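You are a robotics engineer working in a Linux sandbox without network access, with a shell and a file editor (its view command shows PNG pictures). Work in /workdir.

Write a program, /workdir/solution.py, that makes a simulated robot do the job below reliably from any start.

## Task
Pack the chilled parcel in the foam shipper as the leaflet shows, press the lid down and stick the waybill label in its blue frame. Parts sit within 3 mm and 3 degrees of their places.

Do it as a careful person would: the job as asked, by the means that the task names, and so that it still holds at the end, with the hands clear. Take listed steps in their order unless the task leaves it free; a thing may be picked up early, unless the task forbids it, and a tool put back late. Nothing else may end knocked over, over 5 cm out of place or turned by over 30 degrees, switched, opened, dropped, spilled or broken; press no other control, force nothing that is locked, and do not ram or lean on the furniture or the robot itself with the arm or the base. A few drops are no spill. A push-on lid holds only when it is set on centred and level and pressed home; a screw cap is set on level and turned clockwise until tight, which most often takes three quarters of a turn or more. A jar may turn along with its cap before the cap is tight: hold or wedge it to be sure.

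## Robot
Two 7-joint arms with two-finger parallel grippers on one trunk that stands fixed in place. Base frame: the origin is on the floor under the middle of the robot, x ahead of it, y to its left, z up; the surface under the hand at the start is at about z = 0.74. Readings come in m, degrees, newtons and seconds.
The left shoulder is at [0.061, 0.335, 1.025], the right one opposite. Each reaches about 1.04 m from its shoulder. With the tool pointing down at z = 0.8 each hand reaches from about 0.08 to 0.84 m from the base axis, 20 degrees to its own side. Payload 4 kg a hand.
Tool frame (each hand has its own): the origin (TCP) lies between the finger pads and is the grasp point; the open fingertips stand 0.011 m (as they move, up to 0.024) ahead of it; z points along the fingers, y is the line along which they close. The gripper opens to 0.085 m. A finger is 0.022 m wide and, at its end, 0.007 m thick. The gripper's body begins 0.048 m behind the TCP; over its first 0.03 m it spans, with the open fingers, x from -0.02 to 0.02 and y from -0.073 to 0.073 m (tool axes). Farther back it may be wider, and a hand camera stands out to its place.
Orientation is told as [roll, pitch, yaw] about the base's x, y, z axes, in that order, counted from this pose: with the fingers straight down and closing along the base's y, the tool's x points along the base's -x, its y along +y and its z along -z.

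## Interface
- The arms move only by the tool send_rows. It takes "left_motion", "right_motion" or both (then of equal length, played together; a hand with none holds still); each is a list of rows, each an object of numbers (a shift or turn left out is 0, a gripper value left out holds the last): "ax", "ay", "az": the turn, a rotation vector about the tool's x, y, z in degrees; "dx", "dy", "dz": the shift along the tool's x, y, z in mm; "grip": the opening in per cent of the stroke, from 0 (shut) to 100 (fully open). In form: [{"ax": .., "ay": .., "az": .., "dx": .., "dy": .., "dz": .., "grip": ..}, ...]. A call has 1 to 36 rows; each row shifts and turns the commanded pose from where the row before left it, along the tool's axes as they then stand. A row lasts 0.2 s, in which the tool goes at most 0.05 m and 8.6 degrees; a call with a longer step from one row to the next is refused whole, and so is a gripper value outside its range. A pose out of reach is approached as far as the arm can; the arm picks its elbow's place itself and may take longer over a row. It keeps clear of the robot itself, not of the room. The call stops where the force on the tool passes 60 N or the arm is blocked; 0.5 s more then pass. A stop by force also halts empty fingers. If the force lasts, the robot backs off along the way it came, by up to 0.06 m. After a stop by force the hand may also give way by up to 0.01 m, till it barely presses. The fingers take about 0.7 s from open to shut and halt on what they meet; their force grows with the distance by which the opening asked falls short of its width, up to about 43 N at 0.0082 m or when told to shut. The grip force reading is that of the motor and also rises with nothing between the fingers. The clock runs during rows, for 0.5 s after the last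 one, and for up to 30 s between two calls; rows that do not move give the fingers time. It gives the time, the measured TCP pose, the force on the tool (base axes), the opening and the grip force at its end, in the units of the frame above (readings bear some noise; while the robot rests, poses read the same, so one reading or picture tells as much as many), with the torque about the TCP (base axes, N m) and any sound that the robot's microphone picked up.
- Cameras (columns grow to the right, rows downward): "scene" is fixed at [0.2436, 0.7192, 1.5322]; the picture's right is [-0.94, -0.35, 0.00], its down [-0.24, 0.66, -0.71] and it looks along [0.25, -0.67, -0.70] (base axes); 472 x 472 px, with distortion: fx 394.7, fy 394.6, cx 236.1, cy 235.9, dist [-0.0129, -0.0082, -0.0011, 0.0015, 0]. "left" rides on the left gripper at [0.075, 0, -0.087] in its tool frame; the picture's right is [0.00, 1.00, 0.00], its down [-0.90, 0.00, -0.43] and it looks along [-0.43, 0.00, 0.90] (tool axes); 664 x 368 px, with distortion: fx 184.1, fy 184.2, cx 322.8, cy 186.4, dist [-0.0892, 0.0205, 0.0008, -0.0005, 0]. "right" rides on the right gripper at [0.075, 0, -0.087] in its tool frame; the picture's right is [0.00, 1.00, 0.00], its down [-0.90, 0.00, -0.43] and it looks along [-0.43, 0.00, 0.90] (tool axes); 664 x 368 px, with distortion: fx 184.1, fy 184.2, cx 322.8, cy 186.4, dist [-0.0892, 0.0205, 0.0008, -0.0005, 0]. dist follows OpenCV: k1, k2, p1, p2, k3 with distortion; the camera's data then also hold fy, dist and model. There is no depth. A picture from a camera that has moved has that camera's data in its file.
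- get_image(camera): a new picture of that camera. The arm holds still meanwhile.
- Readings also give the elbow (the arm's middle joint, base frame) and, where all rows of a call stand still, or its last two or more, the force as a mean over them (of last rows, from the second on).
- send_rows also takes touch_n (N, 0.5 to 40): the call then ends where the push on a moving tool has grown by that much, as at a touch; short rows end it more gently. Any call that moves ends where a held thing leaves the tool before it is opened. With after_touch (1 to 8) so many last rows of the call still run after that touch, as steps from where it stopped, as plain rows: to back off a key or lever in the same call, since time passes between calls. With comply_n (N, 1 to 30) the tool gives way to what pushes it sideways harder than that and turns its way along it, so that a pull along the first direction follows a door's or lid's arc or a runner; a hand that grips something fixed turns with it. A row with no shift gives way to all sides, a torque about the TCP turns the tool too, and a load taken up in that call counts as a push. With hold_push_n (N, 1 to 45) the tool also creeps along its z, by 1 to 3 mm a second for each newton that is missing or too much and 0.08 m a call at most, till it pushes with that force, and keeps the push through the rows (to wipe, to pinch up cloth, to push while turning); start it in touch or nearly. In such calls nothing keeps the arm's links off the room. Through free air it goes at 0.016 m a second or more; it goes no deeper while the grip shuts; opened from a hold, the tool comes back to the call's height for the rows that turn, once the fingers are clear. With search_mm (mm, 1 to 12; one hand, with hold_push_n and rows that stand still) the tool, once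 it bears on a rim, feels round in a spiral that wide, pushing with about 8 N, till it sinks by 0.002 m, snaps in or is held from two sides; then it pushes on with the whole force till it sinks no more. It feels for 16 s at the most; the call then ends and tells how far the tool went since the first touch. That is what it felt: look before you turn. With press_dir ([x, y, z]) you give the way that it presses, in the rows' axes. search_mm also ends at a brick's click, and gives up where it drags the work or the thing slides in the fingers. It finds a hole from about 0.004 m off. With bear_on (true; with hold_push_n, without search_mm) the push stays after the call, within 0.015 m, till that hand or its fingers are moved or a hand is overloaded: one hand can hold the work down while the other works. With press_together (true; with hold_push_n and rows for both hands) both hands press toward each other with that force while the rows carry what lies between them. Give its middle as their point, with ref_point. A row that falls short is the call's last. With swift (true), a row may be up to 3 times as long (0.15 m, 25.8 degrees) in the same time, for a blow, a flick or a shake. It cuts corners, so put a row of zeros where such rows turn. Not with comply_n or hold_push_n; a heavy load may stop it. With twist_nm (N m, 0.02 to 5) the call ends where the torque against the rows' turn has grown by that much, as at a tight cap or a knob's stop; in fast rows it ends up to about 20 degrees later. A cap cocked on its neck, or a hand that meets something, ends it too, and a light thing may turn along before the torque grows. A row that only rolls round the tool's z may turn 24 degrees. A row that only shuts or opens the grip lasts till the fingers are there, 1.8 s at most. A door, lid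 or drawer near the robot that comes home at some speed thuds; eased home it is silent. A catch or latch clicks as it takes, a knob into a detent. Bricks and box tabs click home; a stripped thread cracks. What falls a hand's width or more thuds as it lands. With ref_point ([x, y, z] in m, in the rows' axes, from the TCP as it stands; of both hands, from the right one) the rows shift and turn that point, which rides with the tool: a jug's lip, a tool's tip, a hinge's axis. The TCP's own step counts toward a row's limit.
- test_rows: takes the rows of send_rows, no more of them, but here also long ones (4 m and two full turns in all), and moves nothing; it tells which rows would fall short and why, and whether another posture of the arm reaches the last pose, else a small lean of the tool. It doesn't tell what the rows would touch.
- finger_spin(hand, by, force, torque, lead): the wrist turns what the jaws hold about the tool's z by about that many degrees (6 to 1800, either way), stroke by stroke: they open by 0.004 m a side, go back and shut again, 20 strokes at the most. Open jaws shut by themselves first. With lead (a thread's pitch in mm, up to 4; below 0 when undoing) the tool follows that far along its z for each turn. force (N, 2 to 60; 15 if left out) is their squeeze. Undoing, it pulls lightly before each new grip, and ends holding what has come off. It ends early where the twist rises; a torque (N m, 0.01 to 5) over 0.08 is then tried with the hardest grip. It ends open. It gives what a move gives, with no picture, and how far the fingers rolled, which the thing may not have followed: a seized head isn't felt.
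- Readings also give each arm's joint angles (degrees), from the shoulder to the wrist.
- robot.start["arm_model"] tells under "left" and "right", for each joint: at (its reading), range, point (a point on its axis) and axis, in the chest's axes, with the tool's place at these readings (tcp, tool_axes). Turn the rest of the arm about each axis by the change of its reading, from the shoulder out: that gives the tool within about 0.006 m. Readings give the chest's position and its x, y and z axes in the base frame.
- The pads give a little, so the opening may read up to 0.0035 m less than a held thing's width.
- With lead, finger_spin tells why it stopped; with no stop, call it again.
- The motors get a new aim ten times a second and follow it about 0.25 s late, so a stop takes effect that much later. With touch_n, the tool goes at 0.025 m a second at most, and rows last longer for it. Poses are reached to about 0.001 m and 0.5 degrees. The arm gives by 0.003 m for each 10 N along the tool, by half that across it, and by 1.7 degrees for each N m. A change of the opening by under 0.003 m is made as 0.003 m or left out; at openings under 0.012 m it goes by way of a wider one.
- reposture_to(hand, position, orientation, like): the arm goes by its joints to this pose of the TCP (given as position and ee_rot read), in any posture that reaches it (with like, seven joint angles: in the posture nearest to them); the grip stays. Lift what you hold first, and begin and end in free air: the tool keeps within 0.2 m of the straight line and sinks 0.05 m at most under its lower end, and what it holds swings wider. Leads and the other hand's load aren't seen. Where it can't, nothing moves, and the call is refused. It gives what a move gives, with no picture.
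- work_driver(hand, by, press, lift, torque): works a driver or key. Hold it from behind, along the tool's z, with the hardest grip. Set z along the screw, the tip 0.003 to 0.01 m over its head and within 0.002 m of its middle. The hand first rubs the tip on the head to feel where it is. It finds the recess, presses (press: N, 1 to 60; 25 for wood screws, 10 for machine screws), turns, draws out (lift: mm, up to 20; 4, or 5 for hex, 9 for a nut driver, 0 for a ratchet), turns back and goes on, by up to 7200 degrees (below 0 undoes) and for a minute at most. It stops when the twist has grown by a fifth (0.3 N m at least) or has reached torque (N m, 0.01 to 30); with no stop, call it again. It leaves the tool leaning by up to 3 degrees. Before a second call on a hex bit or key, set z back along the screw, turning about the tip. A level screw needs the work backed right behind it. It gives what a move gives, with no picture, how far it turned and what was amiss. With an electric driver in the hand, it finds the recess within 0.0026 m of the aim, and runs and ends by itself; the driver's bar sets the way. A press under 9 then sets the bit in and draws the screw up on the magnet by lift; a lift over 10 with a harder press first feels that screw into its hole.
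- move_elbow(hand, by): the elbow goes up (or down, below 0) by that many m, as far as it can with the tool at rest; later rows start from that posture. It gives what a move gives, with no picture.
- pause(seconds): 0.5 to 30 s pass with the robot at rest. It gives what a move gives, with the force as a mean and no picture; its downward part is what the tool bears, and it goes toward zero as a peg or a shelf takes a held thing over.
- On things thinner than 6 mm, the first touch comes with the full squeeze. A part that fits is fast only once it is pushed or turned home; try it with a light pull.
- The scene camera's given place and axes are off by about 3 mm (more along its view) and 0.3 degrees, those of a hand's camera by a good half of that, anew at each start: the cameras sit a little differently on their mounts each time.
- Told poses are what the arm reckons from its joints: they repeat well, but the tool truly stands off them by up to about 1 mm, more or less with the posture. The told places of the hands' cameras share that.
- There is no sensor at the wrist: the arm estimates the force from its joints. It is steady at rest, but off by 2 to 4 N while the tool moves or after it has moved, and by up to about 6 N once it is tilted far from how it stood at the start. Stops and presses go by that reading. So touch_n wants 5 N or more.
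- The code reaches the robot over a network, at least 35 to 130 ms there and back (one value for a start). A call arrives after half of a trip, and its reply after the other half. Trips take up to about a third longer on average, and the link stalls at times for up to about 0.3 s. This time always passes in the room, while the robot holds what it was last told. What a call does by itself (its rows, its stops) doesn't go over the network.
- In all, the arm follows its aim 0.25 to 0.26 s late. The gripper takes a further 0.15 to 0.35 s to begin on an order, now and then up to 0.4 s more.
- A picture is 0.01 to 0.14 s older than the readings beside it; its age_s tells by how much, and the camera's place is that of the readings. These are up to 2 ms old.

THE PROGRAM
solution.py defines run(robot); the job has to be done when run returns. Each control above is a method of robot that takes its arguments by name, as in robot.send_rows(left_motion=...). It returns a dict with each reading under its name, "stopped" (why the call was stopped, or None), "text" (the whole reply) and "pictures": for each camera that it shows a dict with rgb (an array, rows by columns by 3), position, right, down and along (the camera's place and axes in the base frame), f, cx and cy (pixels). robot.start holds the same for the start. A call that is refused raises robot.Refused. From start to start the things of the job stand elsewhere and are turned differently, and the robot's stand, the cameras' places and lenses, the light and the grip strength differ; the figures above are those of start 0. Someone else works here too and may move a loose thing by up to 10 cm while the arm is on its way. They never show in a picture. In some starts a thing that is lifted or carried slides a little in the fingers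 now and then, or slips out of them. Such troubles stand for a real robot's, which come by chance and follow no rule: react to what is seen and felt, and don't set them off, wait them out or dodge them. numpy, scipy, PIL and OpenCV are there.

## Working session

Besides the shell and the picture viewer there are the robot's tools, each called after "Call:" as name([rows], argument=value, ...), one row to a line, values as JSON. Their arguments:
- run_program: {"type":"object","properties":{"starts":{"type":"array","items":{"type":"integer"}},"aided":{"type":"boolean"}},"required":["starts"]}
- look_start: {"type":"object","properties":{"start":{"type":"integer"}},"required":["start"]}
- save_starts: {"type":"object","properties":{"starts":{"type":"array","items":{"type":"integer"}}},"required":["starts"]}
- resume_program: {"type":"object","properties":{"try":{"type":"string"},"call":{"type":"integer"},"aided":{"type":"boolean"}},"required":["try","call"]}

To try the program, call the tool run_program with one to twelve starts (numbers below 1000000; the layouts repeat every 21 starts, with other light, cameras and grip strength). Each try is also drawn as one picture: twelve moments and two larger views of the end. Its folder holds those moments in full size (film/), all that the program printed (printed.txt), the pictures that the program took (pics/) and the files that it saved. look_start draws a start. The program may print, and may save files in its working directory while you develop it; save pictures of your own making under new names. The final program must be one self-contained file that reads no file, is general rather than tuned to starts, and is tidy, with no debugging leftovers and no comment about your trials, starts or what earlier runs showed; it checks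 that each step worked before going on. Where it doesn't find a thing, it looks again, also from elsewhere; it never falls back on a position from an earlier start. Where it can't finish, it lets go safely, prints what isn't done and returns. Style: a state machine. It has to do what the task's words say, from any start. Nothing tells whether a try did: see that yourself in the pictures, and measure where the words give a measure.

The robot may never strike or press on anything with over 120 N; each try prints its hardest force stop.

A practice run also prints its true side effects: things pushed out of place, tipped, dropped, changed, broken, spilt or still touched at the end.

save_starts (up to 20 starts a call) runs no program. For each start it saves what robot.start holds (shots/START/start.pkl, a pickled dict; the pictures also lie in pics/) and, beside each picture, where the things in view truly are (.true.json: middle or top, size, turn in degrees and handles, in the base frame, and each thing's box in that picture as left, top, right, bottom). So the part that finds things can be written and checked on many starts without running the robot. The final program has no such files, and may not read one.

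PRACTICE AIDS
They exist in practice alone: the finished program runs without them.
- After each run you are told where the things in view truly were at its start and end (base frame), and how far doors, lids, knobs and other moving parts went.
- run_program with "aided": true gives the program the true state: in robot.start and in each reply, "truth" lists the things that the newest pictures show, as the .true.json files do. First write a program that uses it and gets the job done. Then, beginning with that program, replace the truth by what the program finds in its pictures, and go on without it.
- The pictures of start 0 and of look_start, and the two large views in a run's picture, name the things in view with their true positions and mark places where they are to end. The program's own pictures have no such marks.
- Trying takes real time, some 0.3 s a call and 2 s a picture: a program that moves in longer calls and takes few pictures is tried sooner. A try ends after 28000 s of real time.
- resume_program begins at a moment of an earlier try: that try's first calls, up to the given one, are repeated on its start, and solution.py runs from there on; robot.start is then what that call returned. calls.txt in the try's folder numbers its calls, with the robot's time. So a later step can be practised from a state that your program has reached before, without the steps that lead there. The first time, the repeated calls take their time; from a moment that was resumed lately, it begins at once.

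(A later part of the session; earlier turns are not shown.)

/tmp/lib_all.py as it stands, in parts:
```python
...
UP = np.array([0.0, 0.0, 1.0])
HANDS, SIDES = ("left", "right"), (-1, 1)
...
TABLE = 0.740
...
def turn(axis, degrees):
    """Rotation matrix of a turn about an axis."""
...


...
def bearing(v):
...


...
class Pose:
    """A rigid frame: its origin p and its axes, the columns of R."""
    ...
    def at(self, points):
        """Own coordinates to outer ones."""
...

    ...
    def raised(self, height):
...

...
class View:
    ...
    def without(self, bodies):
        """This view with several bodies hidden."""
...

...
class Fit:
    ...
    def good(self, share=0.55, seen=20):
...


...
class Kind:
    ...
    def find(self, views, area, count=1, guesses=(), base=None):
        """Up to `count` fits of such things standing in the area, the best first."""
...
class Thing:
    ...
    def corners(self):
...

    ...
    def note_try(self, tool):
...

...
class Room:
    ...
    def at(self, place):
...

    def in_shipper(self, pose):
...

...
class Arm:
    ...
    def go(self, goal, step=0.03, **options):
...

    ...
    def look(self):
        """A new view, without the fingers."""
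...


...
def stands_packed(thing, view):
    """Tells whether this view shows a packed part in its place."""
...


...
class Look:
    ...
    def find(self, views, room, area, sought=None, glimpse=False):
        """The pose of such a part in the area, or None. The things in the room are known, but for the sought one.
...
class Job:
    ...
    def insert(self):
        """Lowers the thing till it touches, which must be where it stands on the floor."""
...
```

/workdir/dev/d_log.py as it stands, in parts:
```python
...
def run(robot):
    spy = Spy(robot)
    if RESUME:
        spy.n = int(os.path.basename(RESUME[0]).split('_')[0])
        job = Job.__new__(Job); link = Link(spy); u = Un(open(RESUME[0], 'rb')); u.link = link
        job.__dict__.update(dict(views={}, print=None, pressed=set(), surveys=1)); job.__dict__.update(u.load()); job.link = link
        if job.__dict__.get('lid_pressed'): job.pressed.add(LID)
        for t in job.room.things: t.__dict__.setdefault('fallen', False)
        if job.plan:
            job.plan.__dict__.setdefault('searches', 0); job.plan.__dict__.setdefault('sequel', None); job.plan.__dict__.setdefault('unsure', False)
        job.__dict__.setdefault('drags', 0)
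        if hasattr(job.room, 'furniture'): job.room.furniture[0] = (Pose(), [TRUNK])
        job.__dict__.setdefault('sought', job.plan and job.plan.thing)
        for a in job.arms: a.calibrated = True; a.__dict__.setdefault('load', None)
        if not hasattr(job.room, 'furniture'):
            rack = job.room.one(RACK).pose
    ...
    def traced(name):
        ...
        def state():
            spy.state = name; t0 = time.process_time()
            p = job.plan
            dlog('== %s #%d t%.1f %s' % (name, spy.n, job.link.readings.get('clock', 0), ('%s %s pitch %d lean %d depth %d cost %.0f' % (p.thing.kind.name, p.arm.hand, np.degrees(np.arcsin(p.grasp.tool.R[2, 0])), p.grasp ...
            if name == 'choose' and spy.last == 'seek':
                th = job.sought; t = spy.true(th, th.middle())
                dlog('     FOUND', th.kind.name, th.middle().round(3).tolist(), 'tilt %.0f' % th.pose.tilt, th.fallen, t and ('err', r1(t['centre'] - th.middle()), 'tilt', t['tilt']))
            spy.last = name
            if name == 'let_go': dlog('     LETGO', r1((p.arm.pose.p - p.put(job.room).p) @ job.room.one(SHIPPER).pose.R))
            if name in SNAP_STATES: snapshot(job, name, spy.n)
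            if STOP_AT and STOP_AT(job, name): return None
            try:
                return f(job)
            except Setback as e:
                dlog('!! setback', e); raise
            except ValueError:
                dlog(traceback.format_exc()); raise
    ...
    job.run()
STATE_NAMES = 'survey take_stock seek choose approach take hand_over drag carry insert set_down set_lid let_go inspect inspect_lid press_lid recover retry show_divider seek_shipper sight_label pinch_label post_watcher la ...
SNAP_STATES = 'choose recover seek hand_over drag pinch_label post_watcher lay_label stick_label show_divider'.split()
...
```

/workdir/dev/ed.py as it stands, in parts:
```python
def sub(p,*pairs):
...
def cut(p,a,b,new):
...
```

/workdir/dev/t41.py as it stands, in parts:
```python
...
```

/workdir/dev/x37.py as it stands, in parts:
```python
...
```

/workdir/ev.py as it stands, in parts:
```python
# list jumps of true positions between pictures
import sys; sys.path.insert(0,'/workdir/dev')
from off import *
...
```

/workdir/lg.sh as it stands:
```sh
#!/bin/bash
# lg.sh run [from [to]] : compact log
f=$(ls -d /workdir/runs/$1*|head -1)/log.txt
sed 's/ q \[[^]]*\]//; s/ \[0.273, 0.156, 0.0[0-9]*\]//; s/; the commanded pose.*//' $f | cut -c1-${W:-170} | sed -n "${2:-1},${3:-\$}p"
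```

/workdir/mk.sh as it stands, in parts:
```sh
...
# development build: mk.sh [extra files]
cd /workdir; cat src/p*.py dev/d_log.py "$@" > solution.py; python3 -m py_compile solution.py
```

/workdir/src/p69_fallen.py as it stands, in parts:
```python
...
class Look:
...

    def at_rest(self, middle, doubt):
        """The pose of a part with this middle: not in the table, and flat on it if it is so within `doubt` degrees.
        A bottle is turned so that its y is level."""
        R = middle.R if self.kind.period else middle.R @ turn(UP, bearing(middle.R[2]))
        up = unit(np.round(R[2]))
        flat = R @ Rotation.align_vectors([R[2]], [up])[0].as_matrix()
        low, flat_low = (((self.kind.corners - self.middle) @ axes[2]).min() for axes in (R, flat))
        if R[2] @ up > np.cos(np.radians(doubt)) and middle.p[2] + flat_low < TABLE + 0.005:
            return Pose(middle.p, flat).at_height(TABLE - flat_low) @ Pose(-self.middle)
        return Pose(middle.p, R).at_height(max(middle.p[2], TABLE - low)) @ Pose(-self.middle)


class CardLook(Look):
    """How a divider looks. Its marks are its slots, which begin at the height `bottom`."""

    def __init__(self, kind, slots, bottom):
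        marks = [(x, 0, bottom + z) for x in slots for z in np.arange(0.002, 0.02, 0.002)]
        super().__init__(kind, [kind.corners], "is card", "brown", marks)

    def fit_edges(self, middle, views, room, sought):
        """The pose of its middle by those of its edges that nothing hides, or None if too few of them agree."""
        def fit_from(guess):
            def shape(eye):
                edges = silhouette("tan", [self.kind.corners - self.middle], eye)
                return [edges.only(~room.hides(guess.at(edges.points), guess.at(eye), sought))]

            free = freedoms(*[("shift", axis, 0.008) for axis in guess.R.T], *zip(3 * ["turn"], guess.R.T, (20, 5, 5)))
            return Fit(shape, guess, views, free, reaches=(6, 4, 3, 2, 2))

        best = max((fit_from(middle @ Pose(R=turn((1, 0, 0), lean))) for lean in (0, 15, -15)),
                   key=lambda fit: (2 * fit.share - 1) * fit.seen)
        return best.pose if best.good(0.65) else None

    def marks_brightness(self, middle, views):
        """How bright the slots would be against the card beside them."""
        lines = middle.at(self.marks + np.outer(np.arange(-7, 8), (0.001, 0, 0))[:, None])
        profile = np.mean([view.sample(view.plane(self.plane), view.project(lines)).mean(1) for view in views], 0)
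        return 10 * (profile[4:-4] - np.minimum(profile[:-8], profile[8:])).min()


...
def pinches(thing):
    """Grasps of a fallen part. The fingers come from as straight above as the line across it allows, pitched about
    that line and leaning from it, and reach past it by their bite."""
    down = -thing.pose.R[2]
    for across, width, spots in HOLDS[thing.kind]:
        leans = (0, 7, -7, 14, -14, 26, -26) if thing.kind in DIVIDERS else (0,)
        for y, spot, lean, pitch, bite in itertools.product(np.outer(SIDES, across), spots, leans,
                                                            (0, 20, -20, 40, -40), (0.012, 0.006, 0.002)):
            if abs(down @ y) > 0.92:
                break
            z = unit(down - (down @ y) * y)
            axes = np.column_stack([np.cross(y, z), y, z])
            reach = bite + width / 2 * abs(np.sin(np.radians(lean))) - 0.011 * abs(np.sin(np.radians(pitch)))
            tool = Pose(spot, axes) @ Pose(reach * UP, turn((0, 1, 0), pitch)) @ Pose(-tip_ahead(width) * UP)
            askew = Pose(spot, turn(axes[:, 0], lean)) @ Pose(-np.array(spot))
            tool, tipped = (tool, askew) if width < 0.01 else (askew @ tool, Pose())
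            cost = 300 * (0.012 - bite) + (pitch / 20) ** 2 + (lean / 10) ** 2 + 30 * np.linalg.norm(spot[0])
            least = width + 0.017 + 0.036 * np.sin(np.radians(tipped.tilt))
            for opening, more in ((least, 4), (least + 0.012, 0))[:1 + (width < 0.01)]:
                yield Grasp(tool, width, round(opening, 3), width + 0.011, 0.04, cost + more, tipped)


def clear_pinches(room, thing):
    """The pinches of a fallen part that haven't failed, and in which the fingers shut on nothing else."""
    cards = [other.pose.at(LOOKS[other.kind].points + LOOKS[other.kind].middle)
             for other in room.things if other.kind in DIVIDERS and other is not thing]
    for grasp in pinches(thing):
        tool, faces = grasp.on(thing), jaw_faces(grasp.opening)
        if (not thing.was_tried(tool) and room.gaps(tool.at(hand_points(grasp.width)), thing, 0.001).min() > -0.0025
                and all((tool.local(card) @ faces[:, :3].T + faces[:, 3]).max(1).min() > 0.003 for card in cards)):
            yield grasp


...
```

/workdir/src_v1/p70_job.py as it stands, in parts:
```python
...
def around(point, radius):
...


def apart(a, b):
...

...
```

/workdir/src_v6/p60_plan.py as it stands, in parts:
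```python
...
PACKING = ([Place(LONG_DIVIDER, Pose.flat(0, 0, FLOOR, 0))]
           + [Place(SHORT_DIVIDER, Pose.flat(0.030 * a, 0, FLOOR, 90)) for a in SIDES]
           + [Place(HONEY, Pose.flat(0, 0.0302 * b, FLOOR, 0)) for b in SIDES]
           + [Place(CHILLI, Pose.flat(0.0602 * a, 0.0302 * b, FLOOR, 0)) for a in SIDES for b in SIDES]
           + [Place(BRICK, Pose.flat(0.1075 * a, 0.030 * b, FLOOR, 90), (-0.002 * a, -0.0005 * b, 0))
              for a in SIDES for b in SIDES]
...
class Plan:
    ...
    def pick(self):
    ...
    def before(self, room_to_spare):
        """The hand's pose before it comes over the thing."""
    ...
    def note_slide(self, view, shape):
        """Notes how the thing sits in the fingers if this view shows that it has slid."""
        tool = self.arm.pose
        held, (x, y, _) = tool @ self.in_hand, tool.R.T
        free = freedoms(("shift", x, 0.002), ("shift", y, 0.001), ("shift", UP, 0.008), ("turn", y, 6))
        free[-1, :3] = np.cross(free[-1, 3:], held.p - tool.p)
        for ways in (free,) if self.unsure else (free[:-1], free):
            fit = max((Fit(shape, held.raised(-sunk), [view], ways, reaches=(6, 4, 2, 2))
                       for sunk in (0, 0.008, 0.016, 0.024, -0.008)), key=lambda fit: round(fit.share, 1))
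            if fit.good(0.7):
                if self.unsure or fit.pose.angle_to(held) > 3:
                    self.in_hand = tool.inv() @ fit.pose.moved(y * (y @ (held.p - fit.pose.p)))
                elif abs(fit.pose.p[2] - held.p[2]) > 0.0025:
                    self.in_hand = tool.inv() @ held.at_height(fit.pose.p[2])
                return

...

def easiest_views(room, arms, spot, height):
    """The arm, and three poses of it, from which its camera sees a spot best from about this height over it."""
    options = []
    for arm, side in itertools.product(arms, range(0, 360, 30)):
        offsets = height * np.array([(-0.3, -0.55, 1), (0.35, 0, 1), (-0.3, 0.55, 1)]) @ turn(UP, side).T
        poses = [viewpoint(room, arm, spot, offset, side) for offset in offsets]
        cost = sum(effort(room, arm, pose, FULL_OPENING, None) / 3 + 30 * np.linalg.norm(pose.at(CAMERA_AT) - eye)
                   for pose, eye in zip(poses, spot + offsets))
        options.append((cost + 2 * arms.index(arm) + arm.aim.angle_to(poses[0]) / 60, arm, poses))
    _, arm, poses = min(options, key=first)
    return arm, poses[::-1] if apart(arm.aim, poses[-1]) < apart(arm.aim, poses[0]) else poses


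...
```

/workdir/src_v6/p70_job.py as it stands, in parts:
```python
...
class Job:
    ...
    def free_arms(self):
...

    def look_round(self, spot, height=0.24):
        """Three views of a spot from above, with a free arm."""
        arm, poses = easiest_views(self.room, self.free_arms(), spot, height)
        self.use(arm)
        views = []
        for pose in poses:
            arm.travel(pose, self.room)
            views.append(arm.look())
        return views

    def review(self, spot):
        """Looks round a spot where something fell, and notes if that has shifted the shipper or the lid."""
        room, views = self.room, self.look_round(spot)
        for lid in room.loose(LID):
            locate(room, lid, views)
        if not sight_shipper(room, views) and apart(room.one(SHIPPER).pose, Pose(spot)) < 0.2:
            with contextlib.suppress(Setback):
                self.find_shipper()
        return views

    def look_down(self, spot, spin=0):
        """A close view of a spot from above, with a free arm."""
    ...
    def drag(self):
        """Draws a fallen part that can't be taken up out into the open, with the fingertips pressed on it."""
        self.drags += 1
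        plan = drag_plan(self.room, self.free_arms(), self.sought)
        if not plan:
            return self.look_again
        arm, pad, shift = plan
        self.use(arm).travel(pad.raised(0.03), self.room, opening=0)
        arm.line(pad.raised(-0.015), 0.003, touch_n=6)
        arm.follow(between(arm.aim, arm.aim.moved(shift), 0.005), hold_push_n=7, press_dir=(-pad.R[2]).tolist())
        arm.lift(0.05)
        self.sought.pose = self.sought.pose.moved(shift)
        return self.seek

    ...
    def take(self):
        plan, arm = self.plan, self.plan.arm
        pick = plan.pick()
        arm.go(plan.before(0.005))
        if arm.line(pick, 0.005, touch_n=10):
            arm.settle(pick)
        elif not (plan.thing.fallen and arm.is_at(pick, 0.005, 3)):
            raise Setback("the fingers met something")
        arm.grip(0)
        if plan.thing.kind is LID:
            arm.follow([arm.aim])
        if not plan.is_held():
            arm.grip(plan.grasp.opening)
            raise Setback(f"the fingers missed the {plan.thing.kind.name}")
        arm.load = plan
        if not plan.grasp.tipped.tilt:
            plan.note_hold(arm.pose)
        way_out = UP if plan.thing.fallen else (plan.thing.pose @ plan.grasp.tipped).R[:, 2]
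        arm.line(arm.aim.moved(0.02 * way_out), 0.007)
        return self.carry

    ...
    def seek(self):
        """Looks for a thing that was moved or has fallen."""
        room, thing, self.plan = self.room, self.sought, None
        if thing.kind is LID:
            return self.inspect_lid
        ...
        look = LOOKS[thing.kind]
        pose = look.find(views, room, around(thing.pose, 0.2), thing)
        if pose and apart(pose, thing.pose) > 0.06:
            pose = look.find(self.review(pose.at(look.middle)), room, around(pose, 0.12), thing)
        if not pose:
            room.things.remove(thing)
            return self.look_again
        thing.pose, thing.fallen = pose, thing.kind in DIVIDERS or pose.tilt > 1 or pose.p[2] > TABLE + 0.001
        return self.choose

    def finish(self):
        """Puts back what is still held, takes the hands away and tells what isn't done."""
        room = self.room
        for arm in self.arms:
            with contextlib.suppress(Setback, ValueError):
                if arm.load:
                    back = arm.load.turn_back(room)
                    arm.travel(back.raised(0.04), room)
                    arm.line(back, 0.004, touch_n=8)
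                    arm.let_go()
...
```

```bash
cd /workdir && f=runs/073_start16/log.txt; grep -n "== take #121" $f; W=190 ./lg.sh 073_start16 | sed -n '/== approach #11[0-9]/,/== recover/p' | head -20; W=190 ./lg.sh 073_start16 | sed -n '/== take #141/,/== hand_over/p'; echo; W=190 ./lg.sh 073_start0 | sed -n '/== take #80/,/== recover/p;/== take #106/,/== recover/p;/== take #136/,/== recover/p;/== take #151/,/== recover/p'; echo; W=190 ./lg.sh 073_start4 | sed -n '/== take #136/,/== recover/p'
```

```text
145:== take #121 t175.8 
== approach #119 t164.3 short divider right pitch 0 lean 0 depth 40 cost 5
  #121 t175.8 send_ r n7 [0.5822, -0.1771, 0.8686] F [0.5, 1.4, 0.6] w 0.0608 0.0 
== take #121 t175.8 
  #122 t176.7 send_ r n2 [0.5826, -0.1778, 0.8554] F [-0.3, 1.6, 1.4] w 0.0608 0.2 
  #123 t179.5 send_ r n11 [0.5848, -0.1786, 0.8154] F [0.5, 3.4, 8.3] w 0.0619 2.2 
  #124 t180.4 send_ r n2 [0.5844, -0.1782, 0.8135] F [0.6, 4.8, 11.1] w 0.0624 3.9 
  #125 t181.4 send_ r n2 [0.5839, -0.1783, 0.813] F [0.2, 6.9, 13.0] w 0.0632 5.1 
  #126 t182.3 send_ r n2 [0.583, -0.1779, 0.812] F [0.2, 8.6, 13.8] w 0.0637 6.3 
  #127 t184.2 send_ r n1 [0.5841, -0.1751, 0.819] F [-2.4, 10.0, 23.7] w 0.0252 28.7 
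  #128 t187.9 send_ r n1 [0.5869, -0.1751, 0.8323] F [-0.1, 1.9, 1.6] w 0.0608 0.0 
!! setback the fingers missed the short divider
== recover #128 t187.9 
== take #141 t207.7 
  #142 t208.7 send_ r n2 [0.592, -0.1915, 0.8562] F [-0.1, 1.5, 1.2] w 0.0608 0.1 
  #143 t211.2 send_ r n10 [0.6069, -0.1879, 0.8139] F [1.2, 0.9, 0.3] w 0.0608 0.0 
  #144 t213.1 send_ r n1 [0.6069, -0.1879, 0.8141] F [1.2, 0.9, 0.3] w 0.0439 32.5 
  #145 t214.4 send_ r n4 [0.6063, -0.1876, 0.8342] F [0.0, 1.4, -0.9] w 0.0439 32.6 
== carry #145 t214.4 
== hand_over #145 t214.4 

== take #80 t110.5 
  #81 t111.5 send_ r n2 [0.7083, -0.1578, 0.8117] F [-0.6, -0.1, -0.2] w 0.0611 0.1 
  #82 t114.0 send_ r n10 [0.7032, -0.1293, 0.7772] F [-0.3, 0.1, 1.7] w 0.0611 0.0 
  #83 t119.6 send_ r n1 [0.7015, -0.1289, 0.7804] F [-10.3, 0.0, 8.1] w 0.0455 43.0 
  #84 t121.4 send_ r n4 [0.711, -0.1308, 0.8004] F [8.0, 2.3, 2.2] w 0.0092 42.8 
== carry #84 t121.4 
!! setback the short divider has slipped out
== recover #84 t121.4 
== take #106 t150.9 
  #107 t151.9 send_ r n2 [0.7052, -0.1716, 0.8107] F [-1.5, -0.8, 1.2] w 0.0611 0.1 
  #108 t154.4 send_ r n10 [0.7007, -0.1565, 0.7691] F [-1.0, -0.5, 3.2] w 0.0611 0.0 
  #109 t155.4 send_ r n2 [0.7018, -0.1563, 0.7691] F [-1.5, 0.2, 3.5] w 0.0611 0.1 
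  #110 t157.2 send_ r n1 [0.7005, -0.157, 0.7722] F [-7.9, -1.0, 8.3] w 0.0419 43.1 
  #111 t158.9 send_ r n4 [0.7035, -0.1556, 0.786] F [-0.9, 0.1, -0.4] w 0.0026 38.2 stopped in row 3 (right hand): the held thing left the tool
== carry #111 t158.9 
!! setback the short divider has slipped out
== recover #111 t158.9 
== take #136 t192.7 
  #137 t193.6 send_ l n2 [0.5713, -0.0911, 0.838] F [1.9, 1.6, 0.6] w 0.0611 0.1 
  #138 t196.0 send_ l n10 [0.5708, -0.0914, 0.8091] F [0.3, 2.4, 3.3] w 0.0611 0.1 stopped in row 9 (left hand): the force on the tool changed by as much as was asked
!! setback the fingers met something
== recover #138 t196.0 
== take #151 t213.5 
  #152 t214.5 send_ l n2 [0.5307, -0.0946, 0.8415] F [1.2, 2.1, 1.7] w 0.0205 0.0 
  #153 t217.0 send_ l n10 [0.5565, -0.096, 0.8078] F [-0.6, 1.8, 4.3] w 0.0205 0.1 
  #154 t218.0 send_ l n2 [0.5574, -0.0953, 0.8059] F [-1.2, 1.7, 5.9] w 0.0201 0.1 
  #155 t218.9 send_ l n2 [0.557, -0.095, 0.8054] F [-0.1, 1.2, 4.5] w 0.0201 0.0 
  #156 t219.9 send_ l n2 [0.5577, -0.094, 0.8054] F [0.3, 1.8, 4.1] w 0.0201 0.0 
  #157 t221.0 send_ l n1 [0.5581, -0.0913, 0.8038] F [0.8, 2.7, 2.2] w 0.0 32.4 
  #158 t222.2 send_ l n1 [0.5582, -0.0915, 0.8048] F [2.1, 2.3, 4.4] w 0.0205 0.1 
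!! setback the fingers missed the short divider
== recover #158 t222.2 

== take #136 t192.0 
  #137 t193.0 send_ r n2 [0.6774, -0.1151, 0.8065] F [-0.9, 1.5, 0.3] w 0.0612 0.0 
  #138 t195.8 send_ r n11 [0.6736, -0.1006, 0.7636] F [-0.8, 1.4, 1.8] w 0.0612 0.1 
  #139 t197.7 send_ r n1 [0.6762, -0.0999, 0.7771] F [-3.7, -0.6, 16.7] w 0.022 30.7 
  #140 t200.2 send_ r n1 [0.6765, -0.1, 0.7772] F [-1.2, 2.4, -0.3] w 0.0612 0.1 
!! setback the fingers missed the long divider
== recover #140 t200.2 
```

```bash
cd /workdir/dev && cat > /tmp/e5.py <<'EOF'
import sys; sys.path.insert(0,'/workdir/dev')
from ed import *
f='src/p69_fallen.py'
cut(f,'    def at_rest(self','class CardLook','''    def at_rest(self, middle, doubt):
        """The pose of a part with this middle: flat on the table if it is so within `doubt` degrees, and never tilted
        into the table. A bottle is turned so that its y is level."""
        R = middle.R if self.kind.period else middle.R @ turn(UP, bearing(middle.R[2]))
        up = np.sign(R[2]) * np.eye(3)[np.argmax(np.abs(R[2]))]
        righting = Rotation.align_vectors([R[2]], [up])[0].as_rotvec()
        gap, flat_gap = (middle.p[2] - TABLE + ((self.kind.corners - self.middle) @ v).min() for v in (R[2], up))
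        if np.linalg.norm(righting) < np.radians(doubt) and flat_gap < 0.005:
            middle = middle.raised(-flat_gap)
        else:
            righting *= np.clip(-gap / max(flat_gap - gap, 0.001), 0, 1)
        return Pose(middle.p, R @ Rotation.from_rotvec(righting).as_matrix()) @ Pose(-self.middle)


''')
sub(f,('''        for y, spot, lean, pitch, bite in itertools.product(np.outer(SIDES, across), spots, leans,
                                                            (0, 20, -20, 40, -40), (0.012, 0.006, 0.002)):
''','''        bites = (0.012, 0.006, 0.002) if width < 0.01 else (0.012, 0.006, 0.0035, 0.002, 0.0005)
        for y, spot, lean, pitch, bite in itertools.product(np.outer(SIDES, across), spots, leans,
                                                            (0, 20, -20, 40, -40), bites):
'''),('thing, 0.001).min() > -0.0025','thing, 0.001).min() > -0.0012'))
EOF
python3 /tmp/e5.py
(python3 t41.py 0 > /tmp/a0.txt 2>&1 & sleep 1; python3 t41.py 1 > /tmp/a1.txt 2>&1; wait); sort -n /tmp/a0.txt /tmp/a1.txt | awk '{printf "%s ", $0; if (NR%3==0) print ""}'
(timeout 500 python3 t43.py 2,8,15,20,19,34 > /tmp/a0.txt 2>&1 & sleep 1; timeout 500 python3 t43.py 1,7,10,13,24,25,9 > /tmp/a1.txt 2>&1; wait); sort -n /tmp/a0.txt /tmp/a1.txt
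```

```text
0 72/84 94 sh  e 4.0 tilt   7/ 10 1s 1 72/86 98 sh  e 1.8 tilt 117/114 1s 2 72/86 112 sh  e 1.0 tilt  97/ 97 1s 
3 72/86 135 sh  e 0.8 tilt  96/ 97 1s 4 72/86 159 sh  e 0.6 tilt  96/ 98 1s 5 72/86 173 sh  e 0.8 tilt  96/ 97 1s 
6 72/86 201 sh  e 0.7 tilt  96/ 98 1s 7 72/86 215 sh  e 0.3 tilt  99/ 98 1s 8 73/0 69 sh  e 0.8 tilt  92/ 90 1s 
9 73/0 86 sh  e 0.8 tilt  65/ 65 1s 10 73/0 113 sh  e95.8 tilt  89/ 90 1s 11 73/0 160 sh  e94.8 tilt  90/ 90 1s 
12 73/2 51 lo  e 5.3 tilt   0/  0 1s 13 73/2 93 sh  e 0.6 tilt 112/113 1s 14 73/2 128 sh  e 0.6 tilt 110/112 1s 
15 73/2 154 sh  e 0.7 tilt  96/ 97 1s 16 73/2 200 sh  e 0.8 tilt  96/ 97 1s 17 73/3 52 lo  e 5.1 tilt  57/ 48 1s 
18 73/3 98 sh glimpse e 3.4 tilt  14/ 15 2s 19 73/3 206 sh  e 2.5 tilt  89/ 90 1s 20 73/4 53 lo  e 0.7 tilt 111/113 1s 
21 73/4 79 lo  e 1.1 tilt 110/113 1s 22 73/4 102 lo  e 1.5 tilt 109/112 1s 23 73/4 125 lo  e 1.2 tilt 109/112 1s 
24 73/4 142 lo  e 1.4 tilt  94/ 97 1s 25 73/6 71 sh  e 1.0 tilt 101/ 99 1s 26 73/10 55 lo  e 4.2 tilt  10/ 16 1s 
27 73/10 100 sh  e 3.1 tilt   0/  0 1s 28 73/11 53 lo  e 1.7 tilt  40/ 34 1s 29 73/12 51 lo  e 1.7 tilt  48/ 48 1s 
30 73/12 106 sh  e 2.1 tilt   6/  7 1s 31 73/13 54 lo  e 1.2 tilt  20/ 21 1s 32 73/15 69 sh  e 3.3 tilt   6/  6 1s 
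33 73/16 53 lo  e 1.4 tilt  34/ 39 1s 34 73/16 110 sh  e 0.9 tilt  88/ 89 1s 35 73/16 130 sh  e 0.7 tilt  88/ 89 1s 
36 73/16 187 sh  e 6.0 tilt   1/  0 1s 37 73/19 53 lo  e 3.1 tilt  19/ 20 1s 1 72/86 sh tilt 117 push[8.0, -150.0] z0 r w44 o61 tip[-32, 6, 23] lean0 zt13 cost19 H 29s
2 72/86 sh tilt 97 push[-1.0, -20.0] z0 push[7.0, -130.0] z0 r w44 o61 tip[47, 0, 22] lean0 zt7 cost15 H 39s
7 72/86 sh tilt 99 push[5.0, 19.0] z0 drag[39.0, -7.0] z6 l w44 o61 tip[-15, -3, 22] lean0 zt2 cost11 H 33s
8 73/0 sh tilt 92 drag[32.0, -116.0] z19 r w44 o61 tip[32, 12, 22] lean0 zt2 cost7 H 49s
9 73/0 sh tilt 65 r w44 o61 tip[47, -2, 22] lean0 zt23 cost23 H 9s
10 73/0 sh tilt 89 drag[-4.0, -9.0] z44 drag[2.0, -20.0] z44 drag[1.0, -10.0] z44 drag[1.0, -10.0] z44 61s
13 73/2 sh tilt 112 push[7.0, -140.0] z0 r w44 o61 tip[32, -3, 22] lean0 zt15 cost16 H 27s
15 73/2 sh tilt 96 push[1.0, -140.0] z0 r w44 o61 tip[15, 0, 22] lean0 zt6 cost12 H 21s
19 73/3 sh tilt 89 r w44 o61 tip[32, 12, 22] lean0 zt1 cost7 H 14s
20 73/4 lo tilt 111 push[-6.0, -120.0] z0 push[0.0, -170.0] z0 r w44 o61 tip[50, -6, 23] lean0 zt7 cost14 H 35s
24 73/4 lo tilt 94 push[11.0, -49.0] z0 r w44 o61 tip[-78, -3, 22] lean0 zt20 cost21 H 19s
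25 73/6 sh tilt 101 l w44 o61 tip[47, 0, 22] lean0 zt23 cost11 H 7s
34 73/16 sh tilt 88 l w44 o61 tip[-47, 2, 22] lean0 zt20 cost13 H 9s
```

```bash
cd /workdir && grep -n "look_round\|easiest_views\|self.review" src/*.py; cd dev && cat > /tmp/e6.py <<'EOF'
import sys; sys.path.insert(0,'/workdir/dev')
from ed import *
sub('src/p60_plan.py',('''def easiest_views(room, arms, spot, height):
    """The arm, and three poses of it, from which its camera sees a spot best from about this height over it."""
''','''def easiest_views(room, arms, spot, again):
    """The arm, and three poses of it, from which its camera sees a spot best; from other sides if it looks `again`."""
    eyes = 0.24 * np.array([(-0.3, -0.55, 1), (0.35, 0, 1), (-0.3, 0.55, 1)]) * ((-0.8, 0.7, 0.9) if again else 1)
'''),('''        offsets = height * np.array([(-0.3, -0.55, 1), (0.35, 0, 1), (-0.3, 0.55, 1)]) @ turn(UP, side).T
''','''        offsets = eyes @ turn(UP, side).T
'''),('''            if fit.good(0.7):
                if self.unsure or''','''            if fit.good(0.55 if self.unsure else 0.7):
                if self.unsure or'''))
sub('src/p70_job.py',('def look_round(self, spot, height=0.24):','def look_round(self, spot, again=False):'),
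('self.free_arms(), spot, height)','self.free_arms(), spot, again)'),
('def review(self, spot):','def review(self, spot, again=False):'),
('room, views = self.room, self.look_round(spot)','room, views = self.room, self.look_round(spot, again)'),
('''        arm, pad, shift = plan
''','''        arm, pad, shift = plan
        self.sought.note_try(pad)
'''),
('''        pick = plan.pick()
        arm.go(plan.before(0.005))
''','''        pick = plan.pick()
        plan.thing.note_try(pick)
        arm.go(plan.before(0.005))
'''),
('''        pose = look.find(views, room, around(thing.pose, 0.2), thing)
        if pose and apart(pose, thing.pose) > 0.06:
            pose = look.find(self.review(pose.at(look.middle)), room, around(pose, 0.12), thing)
''','''        likely = look.find(views, room, around(thing.pose, 0.2), thing, glimpse=True) or thing.pose
        pose = look.find(views + self.review(likely.at(look.middle), again=True), room, around(likely, 0.16), thing)
'''),
('''pose.p[2] > TABLE + 0.001
        return self.choose
''','''pose.p[2] > TABLE + 0.001
        return self.inspect_divider if room.in_shipper(pose) and room.at(PACKING[0]) else self.choose

    def inspect_divider(self):
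        """Checks that a part that fell into the shipper hasn't toppled the long divider while that stood alone."""
        room, divider = self.room, self.room.at(PACKING[0])
        views = (self.look_down(divider.pose.p, spin).without([self.sought.corners()]) for spin in (0, -90))
        if room.at(PACKING[1]) or any(stands_packed(divider, view) for view in views):
            return self.choose
        divider.place, self.sought = None, divider
        return self.seek
'''))
sub('dev/d_log.py',("STATE_NAMES = 'survey ","STATE_NAMES = 'inspect_divider survey "),
("if name == 'choose' and spy.last == 'seek':","if name in ('choose', 'inspect_divider') and spy.last == 'seek':"),
("for t in job.room.things: t.__dict__.setdefault('fallen', False)","for t in job.room.things: t.__dict__.setdefault('fallen', False); t.__dict__.setdefault('tried', [])"))
EOF
python3 /tmp/e6.py; cd /workdir; awk 'length>120{print FILENAME": "FNR}' src/*.py; ./mk.sh dev/x37.py
```

```text
src/p60_plan.py:212:def easiest_views(room, arms, spot, height):
src/p70_job.py:43:    def look_round(self, spot, height=0.24):
src/p70_job.py:45:        arm, poses = easiest_views(self.room, self.free_arms(), spot, height)
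src/p70_job.py:55:        room, views = self.room, self.look_round(spot)
src/p70_job.py:73:        views = self.look_round(last.p)
src/p70_job.py:345:        pose = fit.pose if fit.good(0.7) else find_lid(self.look_round(lid.pose.p), lid.pose)
src/p70_job.py:532:        views = self.review(thing.middle())
src/p70_job.py:538:            pose = look.find(self.review(pose.at(look.middle)), room, around(pose, 0.12), thing)
```

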